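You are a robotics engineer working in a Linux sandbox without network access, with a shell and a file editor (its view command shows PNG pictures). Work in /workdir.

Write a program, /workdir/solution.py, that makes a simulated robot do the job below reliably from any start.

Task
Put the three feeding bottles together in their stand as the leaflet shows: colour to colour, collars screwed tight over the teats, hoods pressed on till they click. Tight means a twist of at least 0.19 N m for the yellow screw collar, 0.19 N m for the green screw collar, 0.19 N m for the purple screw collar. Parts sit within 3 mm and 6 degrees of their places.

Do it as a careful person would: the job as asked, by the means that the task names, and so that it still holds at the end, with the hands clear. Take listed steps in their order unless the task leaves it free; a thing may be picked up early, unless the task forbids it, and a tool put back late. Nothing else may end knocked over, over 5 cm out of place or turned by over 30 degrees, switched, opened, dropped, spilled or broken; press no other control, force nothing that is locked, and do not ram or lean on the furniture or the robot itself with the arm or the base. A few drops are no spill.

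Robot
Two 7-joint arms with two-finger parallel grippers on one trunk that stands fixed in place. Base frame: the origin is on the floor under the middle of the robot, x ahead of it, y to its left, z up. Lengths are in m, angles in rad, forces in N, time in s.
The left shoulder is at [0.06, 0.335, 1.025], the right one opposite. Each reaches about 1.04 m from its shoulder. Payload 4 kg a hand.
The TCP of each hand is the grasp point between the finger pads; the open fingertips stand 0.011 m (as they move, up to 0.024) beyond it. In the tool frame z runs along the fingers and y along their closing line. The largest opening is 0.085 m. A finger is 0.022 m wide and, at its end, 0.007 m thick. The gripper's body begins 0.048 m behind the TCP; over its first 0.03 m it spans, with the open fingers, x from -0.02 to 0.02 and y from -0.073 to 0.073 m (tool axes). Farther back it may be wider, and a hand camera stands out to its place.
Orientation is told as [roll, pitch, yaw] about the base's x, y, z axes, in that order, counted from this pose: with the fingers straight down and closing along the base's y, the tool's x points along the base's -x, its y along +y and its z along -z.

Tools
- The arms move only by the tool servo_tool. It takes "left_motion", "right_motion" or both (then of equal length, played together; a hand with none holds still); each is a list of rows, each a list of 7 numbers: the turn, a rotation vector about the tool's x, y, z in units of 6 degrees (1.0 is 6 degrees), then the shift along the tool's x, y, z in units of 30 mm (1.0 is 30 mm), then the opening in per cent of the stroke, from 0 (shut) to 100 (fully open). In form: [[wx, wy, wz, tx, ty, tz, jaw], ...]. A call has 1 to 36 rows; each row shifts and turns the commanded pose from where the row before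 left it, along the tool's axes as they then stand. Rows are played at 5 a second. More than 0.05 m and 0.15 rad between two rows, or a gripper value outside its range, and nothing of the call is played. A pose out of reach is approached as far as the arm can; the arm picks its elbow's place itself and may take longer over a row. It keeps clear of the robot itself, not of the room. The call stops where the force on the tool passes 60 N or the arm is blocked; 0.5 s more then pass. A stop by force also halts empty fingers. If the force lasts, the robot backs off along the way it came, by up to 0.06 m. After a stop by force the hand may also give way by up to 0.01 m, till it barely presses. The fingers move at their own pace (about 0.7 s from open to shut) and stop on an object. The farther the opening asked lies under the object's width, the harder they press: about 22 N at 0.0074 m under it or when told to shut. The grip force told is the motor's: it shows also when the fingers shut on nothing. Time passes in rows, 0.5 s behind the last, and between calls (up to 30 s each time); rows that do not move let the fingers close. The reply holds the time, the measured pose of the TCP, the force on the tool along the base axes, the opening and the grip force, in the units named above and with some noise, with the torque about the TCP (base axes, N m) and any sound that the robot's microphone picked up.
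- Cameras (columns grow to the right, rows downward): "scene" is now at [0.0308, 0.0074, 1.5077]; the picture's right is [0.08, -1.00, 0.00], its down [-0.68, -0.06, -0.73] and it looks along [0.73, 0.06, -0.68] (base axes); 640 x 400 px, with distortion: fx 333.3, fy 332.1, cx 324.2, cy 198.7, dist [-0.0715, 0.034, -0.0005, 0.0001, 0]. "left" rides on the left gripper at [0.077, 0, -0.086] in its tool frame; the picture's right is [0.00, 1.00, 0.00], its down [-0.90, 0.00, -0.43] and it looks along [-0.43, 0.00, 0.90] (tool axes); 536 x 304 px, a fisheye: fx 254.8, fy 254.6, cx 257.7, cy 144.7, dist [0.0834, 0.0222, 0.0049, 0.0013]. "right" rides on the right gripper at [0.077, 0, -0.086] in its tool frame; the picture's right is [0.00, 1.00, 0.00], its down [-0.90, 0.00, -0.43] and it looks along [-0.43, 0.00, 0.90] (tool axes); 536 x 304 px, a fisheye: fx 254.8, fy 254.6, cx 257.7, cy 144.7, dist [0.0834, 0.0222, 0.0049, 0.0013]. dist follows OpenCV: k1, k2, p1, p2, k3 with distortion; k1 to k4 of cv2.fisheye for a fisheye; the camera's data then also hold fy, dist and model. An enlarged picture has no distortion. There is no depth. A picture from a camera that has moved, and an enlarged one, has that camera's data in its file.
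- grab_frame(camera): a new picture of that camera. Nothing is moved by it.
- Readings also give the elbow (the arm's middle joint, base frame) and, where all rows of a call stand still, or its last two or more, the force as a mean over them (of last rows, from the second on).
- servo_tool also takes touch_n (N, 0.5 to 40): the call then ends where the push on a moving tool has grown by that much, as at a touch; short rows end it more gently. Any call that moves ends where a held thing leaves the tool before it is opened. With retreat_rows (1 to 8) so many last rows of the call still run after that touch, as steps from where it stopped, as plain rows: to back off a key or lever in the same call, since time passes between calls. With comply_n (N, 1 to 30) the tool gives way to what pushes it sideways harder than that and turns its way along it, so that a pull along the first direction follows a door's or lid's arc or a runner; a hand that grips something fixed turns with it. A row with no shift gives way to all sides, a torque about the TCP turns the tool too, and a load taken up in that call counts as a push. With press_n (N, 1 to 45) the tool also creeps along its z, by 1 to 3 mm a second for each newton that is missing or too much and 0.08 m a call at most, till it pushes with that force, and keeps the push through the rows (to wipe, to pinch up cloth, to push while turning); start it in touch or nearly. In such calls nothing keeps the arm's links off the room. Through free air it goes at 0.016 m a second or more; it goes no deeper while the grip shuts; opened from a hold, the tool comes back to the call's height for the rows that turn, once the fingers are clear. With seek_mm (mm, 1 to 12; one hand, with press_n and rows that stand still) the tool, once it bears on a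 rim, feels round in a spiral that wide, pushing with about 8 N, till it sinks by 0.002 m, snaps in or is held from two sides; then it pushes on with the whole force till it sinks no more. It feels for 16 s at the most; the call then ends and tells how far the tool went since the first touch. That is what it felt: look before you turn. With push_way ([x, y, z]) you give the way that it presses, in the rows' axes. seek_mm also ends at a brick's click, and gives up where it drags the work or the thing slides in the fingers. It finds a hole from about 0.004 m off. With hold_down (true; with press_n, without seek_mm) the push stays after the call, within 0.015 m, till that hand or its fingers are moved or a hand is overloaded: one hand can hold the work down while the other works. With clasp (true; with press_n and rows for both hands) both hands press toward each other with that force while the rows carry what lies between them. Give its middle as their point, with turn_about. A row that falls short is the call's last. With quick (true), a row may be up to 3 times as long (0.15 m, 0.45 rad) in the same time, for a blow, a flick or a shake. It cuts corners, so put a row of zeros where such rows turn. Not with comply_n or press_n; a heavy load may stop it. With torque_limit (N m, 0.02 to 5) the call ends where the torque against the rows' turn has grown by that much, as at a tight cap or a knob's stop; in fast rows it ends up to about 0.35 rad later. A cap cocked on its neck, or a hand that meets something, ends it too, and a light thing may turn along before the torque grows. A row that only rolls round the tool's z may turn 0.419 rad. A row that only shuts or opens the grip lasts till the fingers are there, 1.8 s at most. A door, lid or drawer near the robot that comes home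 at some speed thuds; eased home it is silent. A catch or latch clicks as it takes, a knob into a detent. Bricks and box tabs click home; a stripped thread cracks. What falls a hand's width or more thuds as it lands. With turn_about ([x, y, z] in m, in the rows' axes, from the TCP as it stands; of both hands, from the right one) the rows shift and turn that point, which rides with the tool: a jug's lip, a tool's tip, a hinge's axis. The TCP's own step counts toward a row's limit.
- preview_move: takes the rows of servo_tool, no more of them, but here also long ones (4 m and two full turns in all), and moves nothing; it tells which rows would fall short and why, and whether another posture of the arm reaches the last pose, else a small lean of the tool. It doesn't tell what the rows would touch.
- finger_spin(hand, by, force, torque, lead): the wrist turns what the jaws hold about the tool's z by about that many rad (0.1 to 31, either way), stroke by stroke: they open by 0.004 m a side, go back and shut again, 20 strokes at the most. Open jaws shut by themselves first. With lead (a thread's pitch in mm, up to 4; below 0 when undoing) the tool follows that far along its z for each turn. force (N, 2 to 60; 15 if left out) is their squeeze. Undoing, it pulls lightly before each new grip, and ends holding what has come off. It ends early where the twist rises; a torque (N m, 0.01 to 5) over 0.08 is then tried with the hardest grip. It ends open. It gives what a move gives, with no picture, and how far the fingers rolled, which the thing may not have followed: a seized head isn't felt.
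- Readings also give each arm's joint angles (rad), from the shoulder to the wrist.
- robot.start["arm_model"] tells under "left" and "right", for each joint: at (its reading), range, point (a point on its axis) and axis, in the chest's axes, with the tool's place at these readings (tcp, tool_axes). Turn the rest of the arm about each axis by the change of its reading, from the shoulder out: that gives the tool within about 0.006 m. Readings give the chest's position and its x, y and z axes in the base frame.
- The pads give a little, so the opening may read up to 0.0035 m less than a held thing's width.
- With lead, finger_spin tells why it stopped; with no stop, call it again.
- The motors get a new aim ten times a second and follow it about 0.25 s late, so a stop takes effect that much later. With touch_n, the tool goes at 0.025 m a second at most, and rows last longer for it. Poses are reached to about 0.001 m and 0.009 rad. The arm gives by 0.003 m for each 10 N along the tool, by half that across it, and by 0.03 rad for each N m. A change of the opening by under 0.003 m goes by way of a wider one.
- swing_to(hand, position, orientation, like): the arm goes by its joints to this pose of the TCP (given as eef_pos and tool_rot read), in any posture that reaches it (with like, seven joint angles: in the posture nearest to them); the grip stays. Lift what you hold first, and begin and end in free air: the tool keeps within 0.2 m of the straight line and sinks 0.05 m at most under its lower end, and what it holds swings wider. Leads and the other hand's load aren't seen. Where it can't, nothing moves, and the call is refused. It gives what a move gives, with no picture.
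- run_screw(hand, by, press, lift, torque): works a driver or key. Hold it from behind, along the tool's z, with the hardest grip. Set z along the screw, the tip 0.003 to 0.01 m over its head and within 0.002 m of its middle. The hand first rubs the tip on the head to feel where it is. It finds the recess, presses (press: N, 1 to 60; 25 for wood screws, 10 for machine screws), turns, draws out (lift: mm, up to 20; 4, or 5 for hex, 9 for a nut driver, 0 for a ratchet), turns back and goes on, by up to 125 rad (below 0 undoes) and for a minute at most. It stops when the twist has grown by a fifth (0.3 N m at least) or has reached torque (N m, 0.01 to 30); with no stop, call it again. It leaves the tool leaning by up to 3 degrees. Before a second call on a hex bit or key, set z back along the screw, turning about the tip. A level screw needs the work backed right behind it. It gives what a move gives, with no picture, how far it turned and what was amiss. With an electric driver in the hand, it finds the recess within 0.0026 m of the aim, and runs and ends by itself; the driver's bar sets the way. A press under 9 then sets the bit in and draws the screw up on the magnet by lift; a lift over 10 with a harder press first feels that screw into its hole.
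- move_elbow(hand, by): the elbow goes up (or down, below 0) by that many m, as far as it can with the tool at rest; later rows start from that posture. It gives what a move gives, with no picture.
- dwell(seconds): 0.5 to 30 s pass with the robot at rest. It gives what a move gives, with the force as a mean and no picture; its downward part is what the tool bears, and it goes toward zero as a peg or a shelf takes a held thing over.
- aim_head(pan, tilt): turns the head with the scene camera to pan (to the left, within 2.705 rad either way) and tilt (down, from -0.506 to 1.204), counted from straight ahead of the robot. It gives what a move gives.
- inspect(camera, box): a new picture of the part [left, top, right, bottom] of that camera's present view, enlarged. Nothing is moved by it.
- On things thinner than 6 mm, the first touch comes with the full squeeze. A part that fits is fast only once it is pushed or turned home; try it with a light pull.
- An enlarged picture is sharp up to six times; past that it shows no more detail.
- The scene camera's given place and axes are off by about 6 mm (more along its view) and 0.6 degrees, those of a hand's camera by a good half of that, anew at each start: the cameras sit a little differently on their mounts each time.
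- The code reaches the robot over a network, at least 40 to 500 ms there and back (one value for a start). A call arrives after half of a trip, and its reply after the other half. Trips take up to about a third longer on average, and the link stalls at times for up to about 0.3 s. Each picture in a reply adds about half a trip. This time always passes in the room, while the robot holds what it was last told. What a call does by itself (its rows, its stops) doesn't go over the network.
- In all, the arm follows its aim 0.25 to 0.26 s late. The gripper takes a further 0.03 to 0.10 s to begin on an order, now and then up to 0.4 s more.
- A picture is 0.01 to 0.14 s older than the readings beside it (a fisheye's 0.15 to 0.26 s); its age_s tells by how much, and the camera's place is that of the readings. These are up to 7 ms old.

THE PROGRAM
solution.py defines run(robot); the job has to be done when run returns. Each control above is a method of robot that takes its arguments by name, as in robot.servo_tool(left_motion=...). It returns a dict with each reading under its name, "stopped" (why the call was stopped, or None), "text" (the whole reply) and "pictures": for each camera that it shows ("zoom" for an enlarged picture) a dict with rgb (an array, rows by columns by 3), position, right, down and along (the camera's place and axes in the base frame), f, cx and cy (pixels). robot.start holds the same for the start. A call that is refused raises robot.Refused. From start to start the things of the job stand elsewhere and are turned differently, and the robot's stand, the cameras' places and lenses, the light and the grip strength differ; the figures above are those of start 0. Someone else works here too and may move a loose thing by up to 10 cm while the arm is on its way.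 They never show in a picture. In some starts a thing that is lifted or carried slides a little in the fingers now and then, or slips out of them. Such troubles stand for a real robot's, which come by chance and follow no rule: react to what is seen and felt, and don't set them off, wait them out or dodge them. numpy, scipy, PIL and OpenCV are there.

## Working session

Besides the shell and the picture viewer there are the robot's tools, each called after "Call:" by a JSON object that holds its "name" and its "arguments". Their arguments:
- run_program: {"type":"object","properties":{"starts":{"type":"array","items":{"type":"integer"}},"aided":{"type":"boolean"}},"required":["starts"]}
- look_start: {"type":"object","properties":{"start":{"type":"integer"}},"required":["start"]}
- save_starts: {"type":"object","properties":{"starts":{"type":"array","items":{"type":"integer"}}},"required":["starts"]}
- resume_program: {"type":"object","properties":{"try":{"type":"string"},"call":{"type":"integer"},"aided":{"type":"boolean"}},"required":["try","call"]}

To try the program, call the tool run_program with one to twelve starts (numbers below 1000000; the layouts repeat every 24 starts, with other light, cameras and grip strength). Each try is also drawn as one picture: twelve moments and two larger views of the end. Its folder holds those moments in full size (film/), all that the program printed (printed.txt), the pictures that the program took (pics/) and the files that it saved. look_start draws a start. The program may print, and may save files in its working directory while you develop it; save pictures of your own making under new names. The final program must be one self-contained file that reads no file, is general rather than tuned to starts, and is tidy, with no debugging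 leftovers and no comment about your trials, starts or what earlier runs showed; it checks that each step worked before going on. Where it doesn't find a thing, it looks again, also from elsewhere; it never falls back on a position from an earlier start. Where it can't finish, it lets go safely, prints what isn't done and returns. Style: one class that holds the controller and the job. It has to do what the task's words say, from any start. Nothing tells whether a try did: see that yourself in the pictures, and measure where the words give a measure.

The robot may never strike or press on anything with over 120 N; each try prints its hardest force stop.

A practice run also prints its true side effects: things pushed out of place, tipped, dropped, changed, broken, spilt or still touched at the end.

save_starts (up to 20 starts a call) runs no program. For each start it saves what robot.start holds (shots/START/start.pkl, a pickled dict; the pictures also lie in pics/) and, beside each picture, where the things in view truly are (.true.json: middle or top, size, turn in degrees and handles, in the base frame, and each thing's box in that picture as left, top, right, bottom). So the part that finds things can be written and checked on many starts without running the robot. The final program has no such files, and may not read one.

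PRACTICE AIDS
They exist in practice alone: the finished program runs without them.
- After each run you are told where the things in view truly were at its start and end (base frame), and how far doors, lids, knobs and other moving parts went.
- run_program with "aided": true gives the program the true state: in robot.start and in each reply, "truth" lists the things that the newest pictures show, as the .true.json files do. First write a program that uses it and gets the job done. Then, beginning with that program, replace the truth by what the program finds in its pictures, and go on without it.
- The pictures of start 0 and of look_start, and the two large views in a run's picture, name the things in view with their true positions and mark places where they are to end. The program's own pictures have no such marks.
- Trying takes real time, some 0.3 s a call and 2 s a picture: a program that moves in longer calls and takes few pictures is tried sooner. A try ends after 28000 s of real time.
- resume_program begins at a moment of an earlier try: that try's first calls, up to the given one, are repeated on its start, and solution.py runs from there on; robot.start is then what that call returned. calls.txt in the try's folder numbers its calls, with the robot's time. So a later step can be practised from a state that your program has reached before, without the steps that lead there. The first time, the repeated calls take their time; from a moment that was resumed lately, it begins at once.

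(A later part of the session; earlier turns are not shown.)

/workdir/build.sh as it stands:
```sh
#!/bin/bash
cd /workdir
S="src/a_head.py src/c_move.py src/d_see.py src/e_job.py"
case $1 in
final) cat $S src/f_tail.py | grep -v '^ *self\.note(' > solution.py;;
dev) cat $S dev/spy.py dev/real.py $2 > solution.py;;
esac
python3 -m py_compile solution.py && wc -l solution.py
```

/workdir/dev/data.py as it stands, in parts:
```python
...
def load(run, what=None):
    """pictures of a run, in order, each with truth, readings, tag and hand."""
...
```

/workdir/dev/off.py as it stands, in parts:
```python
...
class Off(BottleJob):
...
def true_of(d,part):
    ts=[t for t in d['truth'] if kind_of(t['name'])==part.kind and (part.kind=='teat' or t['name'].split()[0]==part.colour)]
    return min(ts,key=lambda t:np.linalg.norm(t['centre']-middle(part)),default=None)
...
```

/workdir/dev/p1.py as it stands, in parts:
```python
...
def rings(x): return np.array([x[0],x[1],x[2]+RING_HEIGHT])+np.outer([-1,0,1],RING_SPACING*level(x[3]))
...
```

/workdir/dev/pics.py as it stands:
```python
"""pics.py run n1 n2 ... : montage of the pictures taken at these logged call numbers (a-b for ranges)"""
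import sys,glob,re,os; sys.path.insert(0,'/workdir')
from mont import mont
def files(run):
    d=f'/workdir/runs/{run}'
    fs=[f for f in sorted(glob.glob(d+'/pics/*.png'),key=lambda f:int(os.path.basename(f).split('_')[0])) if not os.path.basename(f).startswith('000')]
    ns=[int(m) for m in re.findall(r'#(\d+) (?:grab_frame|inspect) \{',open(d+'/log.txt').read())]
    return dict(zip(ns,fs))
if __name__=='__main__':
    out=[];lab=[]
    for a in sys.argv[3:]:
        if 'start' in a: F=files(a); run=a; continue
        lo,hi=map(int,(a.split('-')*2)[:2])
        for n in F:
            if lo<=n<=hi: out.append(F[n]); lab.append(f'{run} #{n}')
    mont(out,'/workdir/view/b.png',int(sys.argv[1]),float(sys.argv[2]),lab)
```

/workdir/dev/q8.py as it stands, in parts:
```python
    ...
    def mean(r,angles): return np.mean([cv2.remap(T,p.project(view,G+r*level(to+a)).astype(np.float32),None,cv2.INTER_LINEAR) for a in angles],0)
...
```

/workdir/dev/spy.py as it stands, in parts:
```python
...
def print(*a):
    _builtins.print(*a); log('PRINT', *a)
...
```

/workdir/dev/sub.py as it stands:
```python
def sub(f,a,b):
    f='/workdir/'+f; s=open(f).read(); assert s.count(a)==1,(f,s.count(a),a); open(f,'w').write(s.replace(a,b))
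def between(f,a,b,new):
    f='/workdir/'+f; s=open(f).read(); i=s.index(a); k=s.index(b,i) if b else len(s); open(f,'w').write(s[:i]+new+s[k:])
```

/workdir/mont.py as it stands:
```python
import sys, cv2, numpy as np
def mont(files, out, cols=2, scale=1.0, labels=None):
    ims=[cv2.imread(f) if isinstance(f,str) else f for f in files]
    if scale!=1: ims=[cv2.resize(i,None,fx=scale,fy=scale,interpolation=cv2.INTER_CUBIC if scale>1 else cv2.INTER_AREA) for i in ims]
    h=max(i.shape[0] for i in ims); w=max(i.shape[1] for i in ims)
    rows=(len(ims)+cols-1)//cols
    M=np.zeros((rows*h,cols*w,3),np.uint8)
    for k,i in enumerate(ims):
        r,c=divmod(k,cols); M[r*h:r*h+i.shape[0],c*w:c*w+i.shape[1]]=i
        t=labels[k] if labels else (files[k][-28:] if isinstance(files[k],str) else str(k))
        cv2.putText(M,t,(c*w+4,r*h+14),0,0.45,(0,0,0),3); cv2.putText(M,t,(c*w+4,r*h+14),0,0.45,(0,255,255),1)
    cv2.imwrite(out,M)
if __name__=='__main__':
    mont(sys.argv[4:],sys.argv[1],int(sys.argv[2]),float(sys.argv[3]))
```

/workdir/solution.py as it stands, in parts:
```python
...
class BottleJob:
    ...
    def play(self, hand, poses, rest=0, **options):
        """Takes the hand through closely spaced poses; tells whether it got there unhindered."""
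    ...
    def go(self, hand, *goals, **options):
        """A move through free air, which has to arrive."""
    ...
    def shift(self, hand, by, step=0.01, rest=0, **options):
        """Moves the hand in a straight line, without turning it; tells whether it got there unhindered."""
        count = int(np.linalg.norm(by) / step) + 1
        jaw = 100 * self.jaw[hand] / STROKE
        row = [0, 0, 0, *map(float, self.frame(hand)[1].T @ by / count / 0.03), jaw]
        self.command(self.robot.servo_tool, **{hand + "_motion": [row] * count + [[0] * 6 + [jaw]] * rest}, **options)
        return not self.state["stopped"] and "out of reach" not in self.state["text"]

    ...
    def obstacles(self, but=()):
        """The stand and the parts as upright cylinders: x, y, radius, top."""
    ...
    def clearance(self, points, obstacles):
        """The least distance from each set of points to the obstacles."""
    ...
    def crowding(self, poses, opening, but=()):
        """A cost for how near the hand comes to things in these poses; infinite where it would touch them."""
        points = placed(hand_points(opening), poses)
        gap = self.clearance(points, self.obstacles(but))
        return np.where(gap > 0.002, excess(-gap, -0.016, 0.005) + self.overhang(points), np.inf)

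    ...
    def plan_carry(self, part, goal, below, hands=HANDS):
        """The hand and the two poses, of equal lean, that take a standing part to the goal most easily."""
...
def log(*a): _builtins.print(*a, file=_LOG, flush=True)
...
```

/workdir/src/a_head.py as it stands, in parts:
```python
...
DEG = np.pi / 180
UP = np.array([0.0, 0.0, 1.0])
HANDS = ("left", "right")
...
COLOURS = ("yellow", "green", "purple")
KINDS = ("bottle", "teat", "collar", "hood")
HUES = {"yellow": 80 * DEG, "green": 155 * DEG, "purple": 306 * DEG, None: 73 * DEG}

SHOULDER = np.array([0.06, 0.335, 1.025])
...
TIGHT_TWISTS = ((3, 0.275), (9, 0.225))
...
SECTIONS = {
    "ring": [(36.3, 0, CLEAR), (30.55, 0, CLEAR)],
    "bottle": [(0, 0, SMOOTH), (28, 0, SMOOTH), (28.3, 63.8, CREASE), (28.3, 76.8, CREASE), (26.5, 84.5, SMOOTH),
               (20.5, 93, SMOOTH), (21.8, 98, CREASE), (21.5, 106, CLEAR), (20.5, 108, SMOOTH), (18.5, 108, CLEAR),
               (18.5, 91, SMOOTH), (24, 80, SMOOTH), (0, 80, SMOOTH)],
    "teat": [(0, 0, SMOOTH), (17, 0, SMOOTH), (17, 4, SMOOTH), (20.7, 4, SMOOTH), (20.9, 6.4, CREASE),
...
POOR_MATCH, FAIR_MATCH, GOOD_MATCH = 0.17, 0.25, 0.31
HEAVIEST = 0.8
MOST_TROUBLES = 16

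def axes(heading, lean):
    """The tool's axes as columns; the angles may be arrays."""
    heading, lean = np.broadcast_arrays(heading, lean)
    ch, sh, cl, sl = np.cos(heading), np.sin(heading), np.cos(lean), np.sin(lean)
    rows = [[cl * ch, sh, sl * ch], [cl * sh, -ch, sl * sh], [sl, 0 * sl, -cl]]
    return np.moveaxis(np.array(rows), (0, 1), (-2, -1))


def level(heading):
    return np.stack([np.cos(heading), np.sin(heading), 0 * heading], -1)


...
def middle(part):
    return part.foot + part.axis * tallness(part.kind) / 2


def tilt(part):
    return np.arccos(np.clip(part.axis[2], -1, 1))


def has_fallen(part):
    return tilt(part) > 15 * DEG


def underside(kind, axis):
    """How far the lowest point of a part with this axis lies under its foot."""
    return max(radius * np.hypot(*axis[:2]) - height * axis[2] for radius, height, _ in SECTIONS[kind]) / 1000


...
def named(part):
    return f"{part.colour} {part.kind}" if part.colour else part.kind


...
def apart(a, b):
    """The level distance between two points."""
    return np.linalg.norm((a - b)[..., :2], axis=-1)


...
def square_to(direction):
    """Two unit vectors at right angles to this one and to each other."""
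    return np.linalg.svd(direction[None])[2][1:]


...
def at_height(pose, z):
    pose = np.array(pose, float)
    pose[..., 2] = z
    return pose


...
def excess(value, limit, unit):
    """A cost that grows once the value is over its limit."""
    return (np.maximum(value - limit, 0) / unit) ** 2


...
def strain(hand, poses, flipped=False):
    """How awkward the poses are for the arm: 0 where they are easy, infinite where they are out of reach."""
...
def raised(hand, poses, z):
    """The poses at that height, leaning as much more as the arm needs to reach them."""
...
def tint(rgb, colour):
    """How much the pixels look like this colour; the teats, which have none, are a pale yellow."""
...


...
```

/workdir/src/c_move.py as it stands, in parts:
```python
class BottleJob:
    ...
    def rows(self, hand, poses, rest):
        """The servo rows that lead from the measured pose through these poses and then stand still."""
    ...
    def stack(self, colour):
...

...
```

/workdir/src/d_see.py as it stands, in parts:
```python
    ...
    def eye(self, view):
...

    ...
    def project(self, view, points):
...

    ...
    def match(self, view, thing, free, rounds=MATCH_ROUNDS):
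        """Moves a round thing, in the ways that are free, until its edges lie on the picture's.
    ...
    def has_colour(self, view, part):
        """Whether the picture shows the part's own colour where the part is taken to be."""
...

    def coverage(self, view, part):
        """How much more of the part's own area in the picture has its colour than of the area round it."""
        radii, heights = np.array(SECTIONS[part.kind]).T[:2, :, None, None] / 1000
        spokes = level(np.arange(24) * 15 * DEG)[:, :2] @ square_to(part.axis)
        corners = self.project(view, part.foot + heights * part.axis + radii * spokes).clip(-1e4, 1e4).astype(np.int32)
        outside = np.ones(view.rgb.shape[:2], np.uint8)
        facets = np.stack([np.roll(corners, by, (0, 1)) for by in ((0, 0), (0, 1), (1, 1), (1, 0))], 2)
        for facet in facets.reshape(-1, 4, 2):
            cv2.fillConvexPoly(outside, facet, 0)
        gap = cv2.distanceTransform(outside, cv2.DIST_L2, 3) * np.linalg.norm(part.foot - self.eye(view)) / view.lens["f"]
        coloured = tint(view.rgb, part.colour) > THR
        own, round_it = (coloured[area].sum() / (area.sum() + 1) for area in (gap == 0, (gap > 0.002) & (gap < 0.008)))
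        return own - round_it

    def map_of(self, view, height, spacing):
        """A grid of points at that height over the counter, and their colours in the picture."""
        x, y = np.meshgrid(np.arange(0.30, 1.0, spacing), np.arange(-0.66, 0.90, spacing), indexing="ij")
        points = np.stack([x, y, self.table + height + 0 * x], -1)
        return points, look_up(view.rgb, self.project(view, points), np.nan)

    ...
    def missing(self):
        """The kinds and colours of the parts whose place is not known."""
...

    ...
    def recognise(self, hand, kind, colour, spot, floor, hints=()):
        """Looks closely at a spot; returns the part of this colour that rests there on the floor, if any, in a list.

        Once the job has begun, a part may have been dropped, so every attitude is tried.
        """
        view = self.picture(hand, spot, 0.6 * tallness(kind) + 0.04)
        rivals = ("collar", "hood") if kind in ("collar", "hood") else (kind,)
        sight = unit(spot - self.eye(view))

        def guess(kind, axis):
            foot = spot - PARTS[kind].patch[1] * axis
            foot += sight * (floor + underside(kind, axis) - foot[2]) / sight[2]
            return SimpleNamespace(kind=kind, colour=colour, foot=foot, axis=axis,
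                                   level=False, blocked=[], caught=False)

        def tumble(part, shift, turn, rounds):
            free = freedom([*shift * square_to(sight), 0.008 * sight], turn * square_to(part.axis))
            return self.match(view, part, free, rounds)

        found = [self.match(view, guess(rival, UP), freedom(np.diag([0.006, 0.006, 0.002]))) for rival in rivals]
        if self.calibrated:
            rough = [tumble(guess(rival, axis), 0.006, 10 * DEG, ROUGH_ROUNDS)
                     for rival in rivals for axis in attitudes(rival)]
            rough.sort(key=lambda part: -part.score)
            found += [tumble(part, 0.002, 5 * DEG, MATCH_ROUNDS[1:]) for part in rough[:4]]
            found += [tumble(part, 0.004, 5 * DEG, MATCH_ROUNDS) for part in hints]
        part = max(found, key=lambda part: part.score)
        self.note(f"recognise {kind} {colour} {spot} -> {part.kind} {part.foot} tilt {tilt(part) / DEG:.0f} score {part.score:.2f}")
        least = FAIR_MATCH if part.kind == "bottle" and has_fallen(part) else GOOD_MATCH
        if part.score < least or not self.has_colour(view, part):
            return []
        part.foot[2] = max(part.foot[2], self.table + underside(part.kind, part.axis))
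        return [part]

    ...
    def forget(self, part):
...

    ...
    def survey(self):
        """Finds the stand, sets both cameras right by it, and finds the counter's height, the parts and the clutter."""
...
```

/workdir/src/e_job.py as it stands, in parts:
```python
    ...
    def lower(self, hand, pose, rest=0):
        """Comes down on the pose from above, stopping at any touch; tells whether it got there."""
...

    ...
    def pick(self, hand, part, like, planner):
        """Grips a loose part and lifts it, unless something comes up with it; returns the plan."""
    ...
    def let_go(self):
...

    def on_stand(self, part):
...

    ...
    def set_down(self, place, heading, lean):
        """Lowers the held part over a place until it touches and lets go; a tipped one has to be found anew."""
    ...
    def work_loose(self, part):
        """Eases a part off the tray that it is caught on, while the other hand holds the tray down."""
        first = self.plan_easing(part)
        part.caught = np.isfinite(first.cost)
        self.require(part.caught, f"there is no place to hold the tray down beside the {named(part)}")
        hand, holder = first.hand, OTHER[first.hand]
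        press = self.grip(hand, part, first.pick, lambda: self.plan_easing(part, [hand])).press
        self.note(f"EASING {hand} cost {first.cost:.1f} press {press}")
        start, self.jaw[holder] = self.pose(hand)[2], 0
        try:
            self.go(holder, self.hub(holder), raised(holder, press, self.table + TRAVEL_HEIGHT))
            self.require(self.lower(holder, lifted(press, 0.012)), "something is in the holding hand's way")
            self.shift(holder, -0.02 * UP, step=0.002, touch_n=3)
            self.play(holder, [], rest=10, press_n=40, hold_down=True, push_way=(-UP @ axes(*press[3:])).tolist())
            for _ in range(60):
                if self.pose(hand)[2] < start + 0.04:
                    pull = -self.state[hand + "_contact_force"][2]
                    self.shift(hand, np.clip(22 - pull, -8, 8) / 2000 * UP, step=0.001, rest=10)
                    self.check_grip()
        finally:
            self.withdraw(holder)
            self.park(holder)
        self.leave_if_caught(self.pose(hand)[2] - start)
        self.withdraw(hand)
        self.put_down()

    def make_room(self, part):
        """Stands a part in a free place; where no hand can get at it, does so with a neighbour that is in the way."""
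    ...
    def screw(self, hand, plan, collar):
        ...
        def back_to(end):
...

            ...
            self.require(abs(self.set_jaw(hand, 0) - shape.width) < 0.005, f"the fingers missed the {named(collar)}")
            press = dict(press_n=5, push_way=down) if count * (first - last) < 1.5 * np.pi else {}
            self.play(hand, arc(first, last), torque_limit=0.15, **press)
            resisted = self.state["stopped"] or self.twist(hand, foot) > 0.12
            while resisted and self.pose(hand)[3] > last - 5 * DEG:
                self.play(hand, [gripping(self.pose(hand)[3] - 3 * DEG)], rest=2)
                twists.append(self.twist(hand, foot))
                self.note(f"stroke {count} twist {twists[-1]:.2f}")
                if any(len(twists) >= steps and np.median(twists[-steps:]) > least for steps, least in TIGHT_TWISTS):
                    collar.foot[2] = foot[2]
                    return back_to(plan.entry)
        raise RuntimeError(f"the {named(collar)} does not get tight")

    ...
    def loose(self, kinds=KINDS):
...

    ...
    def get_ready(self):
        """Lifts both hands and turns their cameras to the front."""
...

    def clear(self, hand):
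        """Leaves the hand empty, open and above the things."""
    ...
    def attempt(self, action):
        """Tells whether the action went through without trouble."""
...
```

```bash
cd /workdir; ls -la dev/cov*.pkl; nproc; ps aux | grep cov.py | head -3
```

```text
-rw-r--r-- 1 agent agent 157761 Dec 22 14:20 dev/cov0.pkl
-rw-r--r-- 1 agent agent 113505 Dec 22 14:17 dev/cov1.pkl
2
agent     2165  0.0  0.0   4320  2664 ?        S    14:20   0:00 grep cov.py
```

```bash
cd /workdir; cat > dev/cov2.py <<'E'
import os; os.environ['OMP_NUM_THREADS']='1'; os.environ['OPENBLAS_NUM_THREADS']='1'
exec(open('/workdir/dev/off.py').read())
import pickle,collections
THR=float(sys.argv[1])
R=sum((pickle.load(open(f'/workdir/dev/cov{i}.pkl','rb')) for i in (0,1)),[])
cache={}; rows=[]
for r in R:
    if r['run'] not in cache: cache.clear(); cache[r['run']]={d['n']:d for d in load(r['run'])}
    d=cache[r['run']][r['n']]; j=Off(d,r['tag'])
    for i,h in enumerate(r['hyp']):
        p=SimpleNamespace(**h); t=true_of(d,p)
        good=t is not None and np.linalg.norm(t['centre']-middle(p))<.012 and abs(t['tilt']-tilt(p)/DEG)<12
        there=[t['name'] for t in d['truth'] if np.linalg.norm(t['centre']-r['spot'])<.045]
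        rows.append(dict(run=r['run'],n=r['n'],i=i,kind=p.kind,colour=p.colour,good=good,score=p.score,cov=j.coverage(j.view,p),col=j.has_colour(j.view,p),sunk=r['floor']-(p.foot[2]-underside(p.kind,p.axis)),tilt=tilt(p)/DEG,there=there,late=r['late']))
pickle.dump(rows,open('/workdir/dev/rows.pkl','wb'))
g=collections.defaultdict(list)
for x in rows:
    if x['good']: g[x['kind'],x['colour']].append(x['cov'])
for k,v in sorted(g.items()): print(k,len(v),np.percentile(v,[0,5,25,50]).round(2))
print('sunk of good',np.percentile([x['sunk'] for x in rows if x['good']],[0,5,50,95,100]).round(4))
bad=sorted([x for x in rows if not x['good'] and x['col'] and x['score']>GOOD_MATCH],key=lambda x:-x['cov'])
print(len(bad)); seen=set()
for x in bad:
    if (x['run'],x['n']) in seen: continue
    seen.add((x['run'],x['n']))
    if len(seen)<=int(sys.argv[2]): print(x['run'][4:],x['n'],x['colour'],x['kind'],f"tilt {x['tilt']:.0f} score {x['score']:.2f} cov {x['cov']:.2f} sunk {x['sunk']*1e3:.0f}",x['there'])
E
time python3 dev/cov2.py 0.15 26
```

```text
('collar', 'green') 58 [0.39 0.48 0.85 0.89]
('collar', 'purple') 20 [0.51 0.51 0.72 0.73]
('collar', 'yellow') 66 [0.76 0.77 0.94 0.98]
('hood', 'green') 16 [0.76 0.78 0.8  0.83]
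('hood', 'purple') 14 [0.82 0.82 0.84 0.89]
('hood', 'yellow') 17 [0.89 0.9  0.93 0.93]
sunk of good [-0.0103 -0.0068 -0.0018  0.0031  0.0153]
211
start84 30 yellow hood tilt 53 score 0.31 cov 0.97 sunk 29 ['yellow bottle hood']
start84 435 yellow hood tilt 50 score 0.34 cov 0.96 sunk 18 ['yellow bottle hood']
start84 405 yellow hood tilt 65 score 0.33 cov 0.96 sunk 27 ['yellow bottle hood']
start122 1129 yellow hood tilt 57 score 0.39 cov 0.94 sunk 15 ['yellow bottle hood']
start86 70 yellow hood tilt 163 score 0.45 cov 0.94 sunk 32 ['yellow bottle hood']
start88 20 yellow hood tilt 170 score 0.48 cov 0.94 sunk 41 ['yellow bottle hood']
start84 777 yellow hood tilt 57 score 0.34 cov 0.93 sunk 18 ['yellow bottle hood']
start84 718 yellow hood tilt 58 score 0.36 cov 0.93 sunk 18 ['yellow bottle hood']
start84 832 yellow hood tilt 59 score 0.36 cov 0.93 sunk 20 ['yellow bottle hood']
start122 1126 yellow hood tilt 172 score 0.48 cov 0.92 sunk 23 ['yellow bottle hood']
start84 432 yellow hood tilt 152 score 0.34 cov 0.91 sunk 3 ['yellow bottle hood']
start85 22 yellow hood tilt 140 score 0.51 cov 0.90 sunk 37 ['yellow screw collar']
start87 32 purple hood tilt 33 score 0.35 cov 0.90 sunk 7 ['purple bottle hood']
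start88 26 purple hood tilt 157 score 0.42 cov 0.90 sunk 47 ['purple bottle hood']
start84 772 yellow hood tilt 149 score 0.35 cov 0.90 sunk -2 ['yellow bottle hood']
start86 27 purple hood tilt 65 score 0.36 cov 0.89 sunk 16 ['purple bottle hood']
start98 332 yellow hood tilt 163 score 0.59 cov 0.87 sunk -40 ['orange half', 'fruit plate']
start98 325 yellow hood tilt 149 score 0.44 cov 0.85 sunk -40 ['orange half', 'fruit plate']
start98 33 purple hood tilt 31 score 0.35 cov 0.84 sunk 3 ['purple bottle hood']
start84 24 yellow hood tilt 41 score 0.45 cov 0.84 sunk 25 ['yellow screw collar']
start85 18 green hood tilt 59 score 0.37 cov 0.84 sunk 15 ['green bottle hood']
start122 24 green hood tilt 58 score 0.38 cov 0.84 sunk 15 ['green bottle hood']
start84 713 yellow hood tilt 145 score 0.31 cov 0.83 sunk -4 ['yellow bottle hood']
start74 31 purple hood tilt 146 score 0.42 cov 0.82 sunk -21 ['purple bottle hood']
start88 24 green hood tilt 45 score 0.33 cov 0.81 sunk 12 ['green bottle hood']
start84 20 green hood tilt 150 score 0.35 cov 0.80 sunk 16 ['green bottle hood']
real	0m23.239s
user	0m21.657s
sys	0m1.280s
```

```bash
cd /workdir; cat > dev/cov3.py <<'E'
import pickle,collections,numpy as np
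rows=pickle.load(open('/workdir/dev/rows.pkl','rb'))
C=collections.defaultdict(list)
for x in rows: C[x['run'][4:],x['n']].append(x)
def ev(name,sel,show=False):
    c=collections.Counter()
    for k,h in C.items():
        x=sel(h); can=any(y['good'] for y in h)
        res='good' if x and x['good'] else 'WRONG' if x else 'missed' if can else 'none'
        c[res]+=1
        if show and res in('WRONG','missed'):
            y=x or max([y for y in h if y['good']],key=lambda y:y['score']); g=max([y for y in h if y['good']],key=lambda y:y['score'],default=None)
            print('  ',res,k,y['colour'],y['kind'],f"tilt {y['tilt']:.0f} sc {y['score']:.2f} cov {y['cov']:.2f} sunk {y['sunk']*1e3:.0f} col {y['col']}",y['there'],(f"good: {g['score']:.2f} {g['cov']:.2f}" if g and x else ''))
    print(name,dict(c))
def old(h):
    x=max(h,key=lambda y:y['score']); return x if x['score']>.31 and x['col'] else None
def new(w,least,sunk=.009):
    def f(h):
        h=[y for y in h if y['sunk']<sunk]
        if not h: return None
        x=max(h,key=lambda y:y['score']+w*y['cov']); return x if x['score']>.31 and x['col'] and x['cov']>least else None
    return f
ev('old',old)
for w in (0,.3,.6,1):
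  for least in (0,.45,.6): ev(f'w{w} l{least}',new(w,least))
ev('show',new(.6,0),True)
print('low good',[(x['run'][4:],x['n'],round(x['cov'],2)) for x in rows if x['good'] and x['cov']<.7 and x['i']<2])
E
python3 dev/cov3.py
```

```text
old {'good': 67, 'missed': 59, 'none': 80, 'WRONG': 27}
w0 l0 {'good': 119, 'none': 80, 'WRONG': 28, 'missed': 6}
w0 l0.45 {'good': 119, 'none': 96, 'WRONG': 9, 'missed': 9}
w0 l0.6 {'good': 115, 'none': 101, 'missed': 13, 'WRONG': 4}
w0.3 l0 {'good': 121, 'none': 78, 'WRONG': 29, 'missed': 5}
w0.3 l0.45 {'good': 121, 'none': 94, 'WRONG': 11, 'missed': 7}
w0.3 l0.6 {'good': 116, 'none': 99, 'missed': 12, 'WRONG': 6}
w0.6 l0 {'good': 121, 'none': 78, 'WRONG': 27, 'missed': 7}
w0.6 l0.45 {'good': 121, 'none': 93, 'WRONG': 12, 'missed': 7}
w0.6 l0.6 {'good': 116, 'none': 99, 'missed': 12, 'WRONG': 6}
w1 l0 {'good': 121, 'none': 82, 'WRONG': 23, 'missed': 7}
w1 l0.45 {'good': 121, 'none': 94, 'WRONG': 11, 'missed': 7}
w1 l0.6 {'good': 116, 'none': 99, 'missed': 12, 'WRONG': 6}
   WRONG ('start84', 381) yellow hood tilt 126 sc 0.42 cov 0.50 sunk 7 col True ['probe thermometer power button'] 
   WRONG ('start84', 383) yellow hood tilt 107 sc 0.41 cov 0.49 sunk -7 col True ['probe thermometer power button'] 
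   WRONG ('start84', 410) yellow hood tilt 116 sc 0.45 cov 0.44 sunk 2 col True ['probe thermometer power button'] 
   WRONG ('start84', 414) yellow hood tilt 105 sc 0.38 cov 0.52 sunk 2 col True [] 
   missed ('start84', 419) yellow collar tilt 0 sc 0.30 cov 0.99 sunk -1 col True ['yellow screw collar'] 
   WRONG ('start84', 673) yellow collar tilt 126 sc 0.42 cov 0.65 sunk -21 col True [] 
   WRONG ('start84', 676) yellow collar tilt 104 sc 0.33 cov 0.69 sunk -27 col True [] 
   WRONG ('start84', 680) yellow hood tilt 119 sc 0.46 cov 0.32 sunk 8 col True [] 
   WRONG ('start84', 683) yellow hood tilt 122 sc 0.49 cov 0.35 sunk 2 col True ['probe thermometer power button'] 
   WRONG ('start84', 723) yellow hood tilt 117 sc 0.46 cov 0.42 sunk 2 col True ['probe thermometer power button'] 
   WRONG ('start84', 725) yellow collar tilt 101 sc 0.38 cov 0.47 sunk 2 col True [] 
   WRONG ('start84', 737) yellow hood tilt 112 sc 0.39 cov 0.42 sunk 7 col True ['probe thermometer power button'] 
   WRONG ('start84', 738) yellow hood tilt 112 sc 0.49 cov 0.32 sunk 2 col True ['probe thermometer power button'] 
   WRONG ('start84', 740) yellow hood tilt 119 sc 0.46 cov 0.35 sunk 2 col True [] 
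   WRONG ('start84', 757) yellow hood tilt 116 sc 0.41 cov 0.37 sunk 1 col True [] 
   WRONG ('start84', 759) yellow hood tilt 112 sc 0.48 cov 0.37 sunk 2 col True ['probe thermometer power button'] 
   WRONG ('start84', 784) yellow hood tilt 116 sc 0.47 cov 0.44 sunk 7 col True ['probe thermometer power button'] 
   WRONG ('start84', 786) yellow hood tilt 80 sc 0.44 cov 0.42 sunk 2 col True [] 
   WRONG ('start84', 791) yellow collar tilt 113 sc 0.46 cov 0.76 sunk -33 col True ['probe thermometer power button'] 
   WRONG ('start84', 793) yellow hood tilt 118 sc 0.47 cov 0.36 sunk 2 col True [] 
   WRONG ('start84', 797) yellow hood tilt 108 sc 0.44 cov 0.42 sunk 2 col True ['probe thermometer power button'] 
   WRONG ('start84', 799) yellow hood tilt 108 sc 0.48 cov 0.52 sunk 2 col True ['probe thermometer power button'] 
   WRONG ('start84', 841) yellow collar tilt 101 sc 0.38 cov 0.62 sunk 2 col True [] 
   missed ('start86', 31) purple collar tilt 1 sc 0.50 cov 0.52 sunk 1 col False ['purple screw collar', 'collar tray'] 
   WRONG ('start86', 61) yellow hood tilt 117 sc 0.47 cov 0.40 sunk 2 col True [] 
   missed ('start122', 452) green collar tilt 0 sc 0.51 cov 0.39 sunk -2 col False ['green screw collar'] 
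   missed ('start122', 453) green collar tilt 0 sc 0.50 cov 0.39 sunk -3 col False ['green screw collar'] 
   WRONG ('start88', 20) yellow hood tilt 172 sc 0.59 cov 0.77 sunk 2 col True ['yellow bottle hood'] good: 0.39 0.90
   WRONG ('start88', 22) yellow hood tilt 123 sc 0.46 cov 0.34 sunk 2 col True [] 
   missed ('start88', 634) purple collar tilt 0 sc 0.43 cov 0.72 sunk 15 col True ['wide teat', 'purple screw collar'] 
   missed ('start88', 714) purple collar tilt 0 sc 0.43 cov 0.71 sunk 15 col True ['wide teat', 'purple screw collar'] 
   missed ('start88', 762) purple collar tilt 0 sc 0.38 cov 0.73 sunk 14 col True ['wide teat', 'purple screw collar'] 
   WRONG ('start98', 325) yellow hood tilt 149 sc 0.44 cov 0.85 sunk -40 col True ['orange half', 'fruit plate'] 
   WRONG ('start87', 27) yellow hood tilt 123 sc 0.47 cov 0.51 sunk 7 col True [] 
show {'good': 121, 'none': 78, 'WRONG': 27, 'missed': 7}
low good [('start86', 31, np.float64(0.51)), ('start122', 434, np.float64(0.55)), ('start122', 446, np.float64(0.47)), ('start122', 452, np.float64(0.39)), ('start122', 453, np.float64(0.39)), ('start122', 545, np.float64(0.55)), ('start122', 555, np.float64(0.48)), ('start122', 556, np.float64(0.48)), ('start88', 714, np.float64(0.7))]
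```

```bash
cd /workdir; python3 dev/pics.py 5 0.33 039_start122 434 446 452 545 555 039_start86 31 039_start88 20 634 039_start84 419 841
```

```text
(no output)
```

View /workdir/view/b.png

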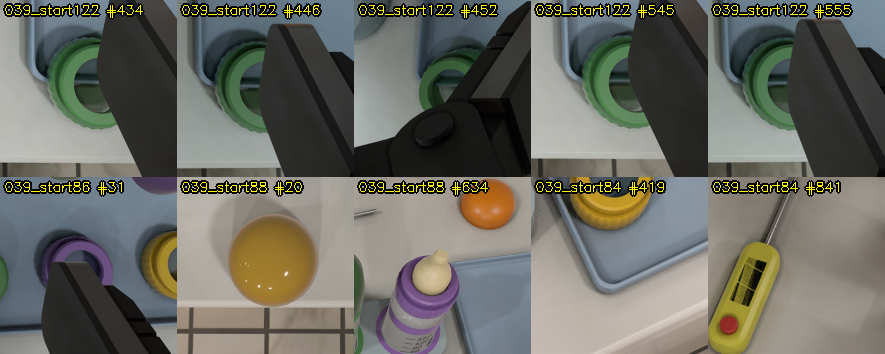

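```bash
cd /workdir; cat > dev/cov4.py <<'E'
import os; os.environ['OMP_NUM_THREADS']='1'
exec(open('/workdir/dev/off.py').read())
import pickle,collections
R=sum((pickle.load(open(f'/workdir/dev/cov{i}.pkl','rb')) for i in (0,1)),[])
rows={(x['run'],x['n'],x['i']):x for x in pickle.load(open('/workdir/dev/rows.pkl','rb'))}
def areas(self,view,part):
        radii, heights = np.array(SECTIONS[part.kind]).T[:2, :, None, None] / 1000
        spokes = level(np.arange(24) * 15 * DEG)[:, :2] @ square_to(part.axis)
        corners = self.project(view, part.foot + heights * part.axis + radii * spokes).clip(-1e4, 1e4).astype(np.int32)
        outside = np.ones(view.rgb.shape[:2], np.uint8)
        facets = np.stack([np.roll(corners, by, (0, 1)) for by in ((0, 0), (0, 1), (1, 1), (1, 0))], 2)
        for facet in facets.reshape(-1, 4, 2): cv2.fillConvexPoly(outside, facet, 0)
        gap = cv2.distanceTransform(outside, cv2.DIST_L2, 3) * np.linalg.norm(part.foot - self.eye(view)) / view.lens["f"]
        return gap==0,(gap>.002)&(gap<.008)
cache={}; G=collections.defaultdict(list)
for r in R:
    if r['run'] not in cache: cache.clear(); cache[r['run']]={d['n']:d for d in load(r['run'])}
    d=cache[r['run']][r['n']]; j=Off(d,r['tag']); T=tint(j.view.rgb,r['colour'])
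    for i,h in enumerate(r['hyp']):
        x=rows[r['run'],r['n'],i]; p=SimpleNamespace(**h)
        thermo=p.colour=='yellow' and not any('yellow' in t or 'orange' in t for t in x['there']) and x['col'] and x['score']>.31 and -.018<x['sunk']<.009 and r['spot'][2]<.96
        if not(x['good'] and i<2 and x['cov']>.56 or thermo): continue
        a,b=areas(j,j.view,p); q=np.percentile(T[a],75)
        G['thermo' if thermo else p.colour+p.kind].append([v for th in (.08,.15,.25,.4*q,.55*q) for v in ((T[a]>th).mean(),(T[b]>th).mean())]+[q])
for k,v in G.items():
    v=np.array(v); c=v[:,:-1:2]-v[:,1::2]
    print(k.ljust(13),len(v),'own',np.median(v[:,:-1:2],0).round(2),'round',np.median(v[:,1::2],0).round(2),'worst',(np.sort(c,0)[-2:] if k=='thermo' else c.min(0)).round(2).tolist(),'q',v[:,-1].min().round(2))
E
python3 dev/cov4.py
```

```text
greenhood     7 own [0.89 0.83 0.7  0.82 0.74] round [0. 0. 0. 0. 0.] worst [0.84, 0.76, 0.64, 0.76, 0.7] q 0.36
purplecollar  8 own [0.91 0.89 0.84 0.88 0.86] round [0.08 0.07 0.02 0.07 0.05] worst [0.7, 0.7, 0.68, 0.7, 0.69] q 0.36
yellowcollar  46 own [0.99 0.98 0.97 0.92 0.87] round [0. 0. 0. 0. 0.] worst [0.76, 0.76, 0.75, 0.72, 0.7] q 0.68
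yellowhood    15 own [0.97 0.93 0.89 0.83 0.75] round [0. 0. 0. 0. 0.] worst [0.93, 0.89, 0.85, 0.79, 0.73] q 0.92
thermo        39 own [0.64 0.63 0.62 0.61 0.6 ] round [0.22 0.22 0.21 0.21 0.21] worst [[0.54, 0.55, 0.54, 0.56, 0.53], [0.55, 0.62, 0.64, 0.64, 0.57]] q 0.67
purplehood    6 own [0.93 0.88 0.78 0.87 0.82] round [0. 0. 0. 0. 0.] worst [0.89, 0.82, 0.73, 0.82, 0.77] q 0.36
greencollar   39 own [0.97 0.94 0.9  0.91 0.87] round [0. 0. 0. 0. 0.] worst [0.77, 0.79, 0.45, 0.8, 0.63] q 0.32
```

```bash
cd /workdir; cat > /tmp/p.py <<'E'
exec(open('/workdir/dev/sub.py').read())
between('src/d_see.py', '    def coverage(self', '    def map_of(self', '''    def likeness(self, view, part):
        """How well a collar or hood fills a patch of its colour in the picture, less a cost if it cannot rest there."""
        radii, heights = np.array(SECTIONS[part.kind]).T[:2, :, None, None] / 1000
        spokes = level(np.arange(24) * 15 * DEG)[:, :2] @ square_to(part.axis)
        corners = self.project(view, part.foot + heights * part.axis + radii * spokes).clip(-1e4, 1e4).astype(np.int32)
        facets = np.stack([np.roll(corners, by, (0, 1)) for by in ((0, 0), (0, 1), (1, 1), (1, 0))], 2)
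        outside = np.ones(view.rgb.shape[:2], np.uint8)
        for facet in facets.reshape(-1, 4, 2):
            cv2.fillConvexPoly(outside, facet, 0)
        pixel = np.linalg.norm(part.foot - self.eye(view)) / view.lens["f"]
        gap = cv2.distanceTransform(outside, cv2.DIST_L2, 3)
        within, around = (np.sum(tint(view.rgb[area], part.colour) > 0.09) / (area.sum() + 1)
                          for area in (gap == 0, (gap > 0.002 / pixel) & (gap < 0.008 / pixel)))
        height = part.foot[2] - underside(part.kind, part.axis) - self.table
        propped = self.clearance(at_height(middle(part), self.table)[None], self.obstacles()) < 0.02
        return within - around - excess(-height, 0.004, 0.012) - (0 if propped else excess(height, 0.017, 0.012))

''')
sub('src/d_see.py', '''        rivals = ("collar", "hood") if kind in ("collar", "hood") else (kind,)
''', '''        rivals = COLOURED_THROUGH if kind in COLOURED_THROUGH else (kind,)
''')
sub('src/d_see.py', '''            return self.match(view, part, free, rounds)

''', '''            return self.match(view, part, free, rounds)

        def merit(part):
            return part.score + (0.5 * self.likeness(view, part) if kind in COLOURED_THROUGH else 0)

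''')
sub('src/d_see.py', 'rough.sort(key=lambda part: -part.score)', 'rough.sort(key=merit, reverse=True)')
sub('src/d_see.py', 'part = max(found, key=lambda part: part.score)', 'part = max(found, key=merit)')
sub('src/d_see.py', 'tilt {tilt(part) / DEG:.0f} score {part.score:.2f}")\n        least', 'tilt {tilt(part) / DEG:.0f} score {part.score:.2f} like {2 * (merit(part) - part.score):.2f}")\n        least')
sub('src/d_see.py', '''        if part.score < least or not self.has_colour(view, part):
''', '''        misshapen = kind in COLOURED_THROUGH and has_fallen(part) and self.likeness(view, part) < 0.6
        if part.score < least or misshapen or not self.has_colour(view, part):
''')
sub('src/a_head.py', '''KINDS = ("bottle", "teat", "collar", "hood")
''', '''KINDS = ("bottle", "teat", "collar", "hood")
COLOURED_THROUGH = ("collar", "hood")
''')
sub('src/a_head.py', 'MOST_TROUBLES = 16', 'MOST_TROUBLES = 22')
sub('src/e_job.py', '''        start, self.jaw[holder] = self.pose(hand)[2], 0
''', '''        start, self.jaw[holder] = self.pose(hand)[2], 0
        # The pull stays under what the fingers can hold by friction.
        pull = np.clip(0.62 * self.state[hand + "_gripper_force"], 10, 21)
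''')
sub('src/e_job.py', '''            self.play(holder, [], rest=10, press_n=40, hold_down=True, push_way=(-UP @ axes(*press[3:])).tolist())
            for _ in range(60):
                if self.pose(hand)[2] < start + 0.04:
                    pull = -self.state[hand + "_contact_force"][2]
                    self.shift(hand, np.clip(22 - pull, -8, 8) / 2000 * UP, step=0.001, rest=10)
''', '''            down = (-UP @ axes(*press[3:])).tolist()
            self.play(holder, [], rest=10, press_n=float(1.9 * pull), hold_down=True, push_way=down)
            for _ in range(80):
                if self.pose(hand)[2] < start + 0.04:
                    short = pull + self.state[hand + "_contact_force"][2]
                    self.shift(hand, np.clip(short, -8, 8) / 2000 * UP, step=0.001, rest=10)
''')
sub('src/e_job.py', '''                if any(len(twists) >= steps and np.median(twists[-steps:]) > least for steps, least in TIGHT_TWISTS):
                    collar.foot[2] = foot[2]
                    return back_to(plan.entry)
''', '''                for steps, least in TIGHT_TWISTS:
                    if len(twists) >= steps and np.median(twists[-steps:]) > least:
                        print(f"The {named(collar)} is tight at {np.median(twists[-steps:]):.2f} N m.")
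                        collar.foot[2] = foot[2]
                        return back_to(plan.entry)
''')
E
python3 /tmp/p.py
cat > dev/x3.py <<'E'
def MAIN(job):
    """the caught collar alone, or plain drop tests (the fingers are opened) that the job's own recovery has to put right"""
    job.get_ready(); job.sight_clutter = lambda hand: np.zeros((1, 3)); job.survey()
    g = next(p for p in job.parts if named(p) == 'green collar')
    if apart(g.foot, np.array([0.483, -0.111, 0])) < 0.01:
        for other in [p for p in job.parts if p.kind in ('bottle', 'teat')]: job.parts = [p for p in job.parts if p is not other]
        job.vacated.append(np.array([0.53, 0.37, 0.904])); job.missing = lambda: []
        other = next(p for p in job.parts if named(p) == 'purple collar')
        job.pick('right', other, job.plan_carry(other, np.array([0.70, 0.0, 0.9]), [], ['right']).pick, lambda: job.plan_carry(other, np.array([0.70, 0.0, 0.9]), [], ['right']))
        job.set_down(np.array([0.60, -0.03, 0.9]), *job.pose('right')[3:])
        job.attempt(lambda: job.work_loose(g)); job.attempt(job.retire); return
    rng = np.random.default_rng(int(job.rings['green'][0] * 1e5))
    gone = []; missing = job.missing
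    def still_missing():
        m = missing()
        for x in gone:
            if x in m: m.remove(x)
        return m
    job.missing = still_missing
    for kind in rng.permutation(['collar', 'hood']):
        parts = [p for p in job.loose([kind]) if not has_fallen(p)]
        part = max(parts, key=lambda p: p.foot[0] + 0.08 * (p.colour == 'yellow'))
        try:
            plan = job.plan_carry(part, part.foot, []); hand = plan.hand
            job.pick(hand, part, plan.pick, lambda: job.plan_carry(part, part.foot, [], [hand]))
            pose = job.pose(hand); options = np.array([np.r_[pose[:2], z, pose[3], lean * DEG] for z in (1.0, 1.03, 1.06) for lean in (75, 70, 60, 50, 40, -20, -30)])
            cost = strain(hand, options) + job.crowding(options, 0.07, [part]) - np.abs(options[:, 4] - pose[4]) * 8
            pose = options[cost.argmin()]; job.go(hand, at_height(pose, 1.12)); job.lower(hand, pose)
            job.let_go(); job.go(hand, raised(hand, job.pose(hand) * [1, 1, 1, 1, 0], job.pose(hand)[2])); job.forget(part)
        except RuntimeError as e:
            log('PRINT setup trouble', e)
        story = []
        for k in range(2):
            if not job.attempt(lambda: [job.clear(h) for h in HANDS]): break
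            if job.missing(): job.attempt(job.search)
            if job.missing(): story.append(f'lost {job.missing()}'); gone += job.missing()
            fallen = [p for p in job.loose() if has_fallen(p) or job.on_stand(p)]
            story.append([f'{p.kind} {tilt(p) / DEG:.0f}' for p in fallen])
            if not fallen or k or job.state['clock'] > 650: break
            job.attempt(lambda: job.make_room(fallen[0]))
        print('STORY', named(part), story)
        if job.state['clock'] > 600: break
    job.attempt(job.retire)
E
./build.sh final && python3 dev/unused.py; awk 'length>120{print FILENAME": "FNR": "length}' solution.py
cat > dev/cov5.py <<'E'
import os; os.environ['OMP_NUM_THREADS']='1'; os.environ['OPENBLAS_NUM_THREADS']='1'
exec(open('/workdir/dev/off.py').read())
import pickle,collections,time
R=sum((pickle.load(open(f'/workdir/dev/cov{i}.pkl','rb')) for i in (0,1)),[])
cache={}; c=collections.Counter()
for r in R:
    if r['run'] not in cache: cache.clear(); cache[r['run']]={d['n']:d for d in load(r['run'])}
    d=cache[r['run']][r['n']]; j=Off(d,r['tag']); H=[SimpleNamespace(**h) for h in r['hyp']]
    def good(p):
        t=true_of(d,p); return t is not None and np.linalg.norm(t['centre']-middle(p))<.012 and abs(t['tilt']-tilt(p)/DEG)<12
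    for name,hs,w in (('survey old',H[:2],0),('survey new',H[:2],.5),('late',H,.5)):
        p=max(hs,key=lambda p:p.score+w*j.likeness(j.view,p))
        ok=p.score>=GOOD_MATCH and j.has_colour(j.view,p) and not(has_fallen(p) and j.likeness(j.view,p)<.6)
        res='good' if ok and good(p) else 'WRONG' if ok else 'missed' if any(map(good,hs)) else 'none'; c[name,res]+=1
        if res=='WRONG': print(name,r['run'],r['n'],named(p),round(tilt(p)/DEG),round(p.score,2),round(j.likeness(j.view,p),2))
    if (r['run'],r['n']) in (('039_start84',362),('039_start84',381)):
        j.calibrated=True; t=time.time(); j.recognise(d['hand'],r['kind'],r['colour'],r['spot'],r['floor']); print(time.time()-t,j.notes[-2:])
print(sorted(c.items()))
E
python3 dev/cov5.py; ./build.sh dev dev/x3.py
```

```text
1790 solution.py
unused __init__
clearance {'self'}
gap_to_hand {'self'}
undefined attrs set() unread set()
5.1905198097229 [('recognise hood yellow [ 0.6337 -0.1019  0.9211] -> collar [ 0.6313 -0.1065  0.9021] tilt 0 score 0.55 like 0.99',), ('colour collar yellow strength 1.27 off 0.03',)]
4.888531684875488 [('recognise collar yellow [0.819  0.138  0.9197] -> collar [0.7947 0.1273 0.9368] tilt 57 score 0.37 like 0.65',), ('colour collar yellow strength 0.94 off 0.15',)]
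late 039_start88 20 yellow hood 172 0.59 0.8
[(('late', 'WRONG'), 1), (('late', 'good'), 123), (('late', 'missed'), 5), (('late', 'none'), 104), (('survey new', 'good'), 125), (('survey new', 'missed'), 4), (('survey new', 'none'), 104), (('survey old', 'good'), 124), (('survey old', 'missed'), 5), (('survey old', 'none'), 104)]
1915 solution.py
```

```bash
cd /workdir; ls; ls src dev old | head -100; cat build.sh; wc -l src/*.py solution.py
```

```text
__pycache__
build.sh
dev
layouts.py
mont.py
old
pics
runs
shots
showlog.py
solution.py
src
start0
view
dev:
L.py
aided.py
c1.py
c2.py
col.py
collect.py
cov.py
cov0.pkl
cov1.pkl
cov2.py
cov3.py
cov4.py
cov5.py
data.py
drop.py
ease.py
found.py
ins.py
ins2.py
leaf.py
mk_mounts.py
mounts0.pkl
mounts1.pkl
mounts_0.pkl
mounts_1.pkl
moved.py
near.py
off.py
p0.py
p1.py
p2.py
p3.py
p4.py
pics.py
plan1.py
plan2.py
plan3.py
prof.py
q1.py
q2.py
q3.py
q4.py
q5.py
q6.py
q7.py
q8.py
r1.py
real.py
recall.py
rows.pkl
show.py
side.py
slips.py
spy.py
stats.py
stereo.py
sub.py
survey.py
t1.py
t2.py
t3.py
t4.py
topple.py
unused.py
x1.py
x2.py
x3.py

old:
devbase.py
exp1.py
exp10.py
exp11.py
exp2.py
exp3.py
exp4.py
exp5.py
exp6.py
exp7.py
exp8.py
exp9.py
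fetch.py
solution_038.py
src_026
src_030
src_037
src_038
src_aided

src:
a_head.py
c_move.py
d_see.py
e_job.py
f_tail.py
#!/bin/bash
cd /workdir
S="src/a_head.py src/c_move.py src/d_see.py src/e_job.py"
case $1 in
final) cat $S src/f_tail.py | grep -v '^ *self\.note(' > solution.py;;
dev) cat $S dev/spy.py dev/real.py $2 > solution.py;;
esac
python3 -m py_compile solution.py && wc -l solution.py
   388 src/a_head.py
   443 src/c_move.py
   491 src/d_see.py
   484 src/e_job.py
     4 src/f_tail.py
  1915 solution.py
  3725 total
```

```bash
cd /workdir; diff -r old/src_038 src | head -300
```

```text
diff -r old/src_038/a_head.py src/a_head.py
23a24
> COLOURED_THROUGH = ("collar", "hood")
86c87
< MOST_TROUBLES = 16
---
> MOST_TROUBLES = 22
diff -r old/src_038/d_see.py src/d_see.py
107a108,124
>     def likeness(self, view, part):
>         """How well a collar or hood fills a patch of its colour in the picture, less a cost if it cannot rest there."""
>         radii, heights = np.array(SECTIONS[part.kind]).T[:2, :, None, None] / 1000
>         spokes = level(np.arange(24) * 15 * DEG)[:, :2] @ square_to(part.axis)
>         corners = self.project(view, part.foot + heights * part.axis + radii * spokes).clip(-1e4, 1e4).astype(np.int32)
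>         facets = np.stack([np.roll(corners, by, (0, 1)) for by in ((0, 0), (0, 1), (1, 1), (1, 0))], 2)
>         outside = np.ones(view.rgb.shape[:2], np.uint8)
>         for facet in facets.reshape(-1, 4, 2):
>             cv2.fillConvexPoly(outside, facet, 0)
>         pixel = np.linalg.norm(part.foot - self.eye(view)) / view.lens["f"]
>         gap = cv2.distanceTransform(outside, cv2.DIST_L2, 3)
>         within, around = (np.sum(tint(view.rgb[area], part.colour) > 0.09) / (area.sum() + 1)
>                           for area in (gap == 0, (gap > 0.002 / pixel) & (gap < 0.008 / pixel)))
>         height = part.foot[2] - underside(part.kind, part.axis) - self.table
>         propped = self.clearance(at_height(middle(part), self.table)[None], self.obstacles()) < 0.02
>         return within - around - excess(-height, 0.004, 0.012) - (0 if propped else excess(height, 0.017, 0.012))
> 
254c271
<         rivals = ("collar", "hood") if kind in ("collar", "hood") else (kind,)
---
>         rivals = COLOURED_THROUGH if kind in COLOURED_THROUGH else (kind,)
266a284,286
>         def merit(part):
>             return part.score + (0.5 * self.likeness(view, part) if kind in COLOURED_THROUGH else 0)
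> 
271c291
<             rough.sort(key=lambda part: -part.score)
---
>             rough.sort(key=merit, reverse=True)
274,275c294,295
<         part = max(found, key=lambda part: part.score)
<         self.note(f"recognise {kind} {colour} {spot} -> {part.kind} {part.foot} tilt {tilt(part) / DEG:.0f} score {part.score:.2f}")
---
>         part = max(found, key=merit)
>         self.note(f"recognise {kind} {colour} {spot} -> {part.kind} {part.foot} tilt {tilt(part) / DEG:.0f} score {part.score:.2f} like {2 * (merit(part) - part.score):.2f}")
277c297,298
<         if part.score < least or not self.has_colour(view, part):
---
>         misshapen = kind in COLOURED_THROUGH and has_fallen(part) and self.likeness(view, part) < 0.6
>         if part.score < least or misshapen or not self.has_colour(view, part):
diff -r old/src_038/e_job.py src/e_job.py
253a254,255
>         # The pull stays under what the fingers can hold by friction.
>         pull = np.clip(0.62 * self.state[hand + "_gripper_force"], 10, 21)
258,259c260,262
<             self.play(holder, [], rest=10, press_n=40, hold_down=True, push_way=(-UP @ axes(*press[3:])).tolist())
<             for _ in range(60):
---
>             down = (-UP @ axes(*press[3:])).tolist()
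>             self.play(holder, [], rest=10, press_n=float(1.9 * pull), hold_down=True, push_way=down)
>             for _ in range(80):
261,262c264,265
<                     pull = -self.state[hand + "_contact_force"][2]
<                     self.shift(hand, np.clip(22 - pull, -8, 8) / 2000 * UP, step=0.001, rest=10)
---
>                     short = pull + self.state[hand + "_contact_force"][2]
>                     self.shift(hand, np.clip(short, -8, 8) / 2000 * UP, step=0.001, rest=10)
337,339c340,344
<                 if any(len(twists) >= steps and np.median(twists[-steps:]) > least for steps, least in TIGHT_TWISTS):
<                     collar.foot[2] = foot[2]
<                     return back_to(plan.entry)
---
>                 for steps, least in TIGHT_TWISTS:
>                     if len(twists) >= steps and np.median(twists[-steps:]) > least:
>                         print(f"The {named(collar)} is tight at {np.median(twists[-steps:]):.2f} N m.")
>                         collar.foot[2] = foot[2]
>                         return back_to(plan.entry)
```

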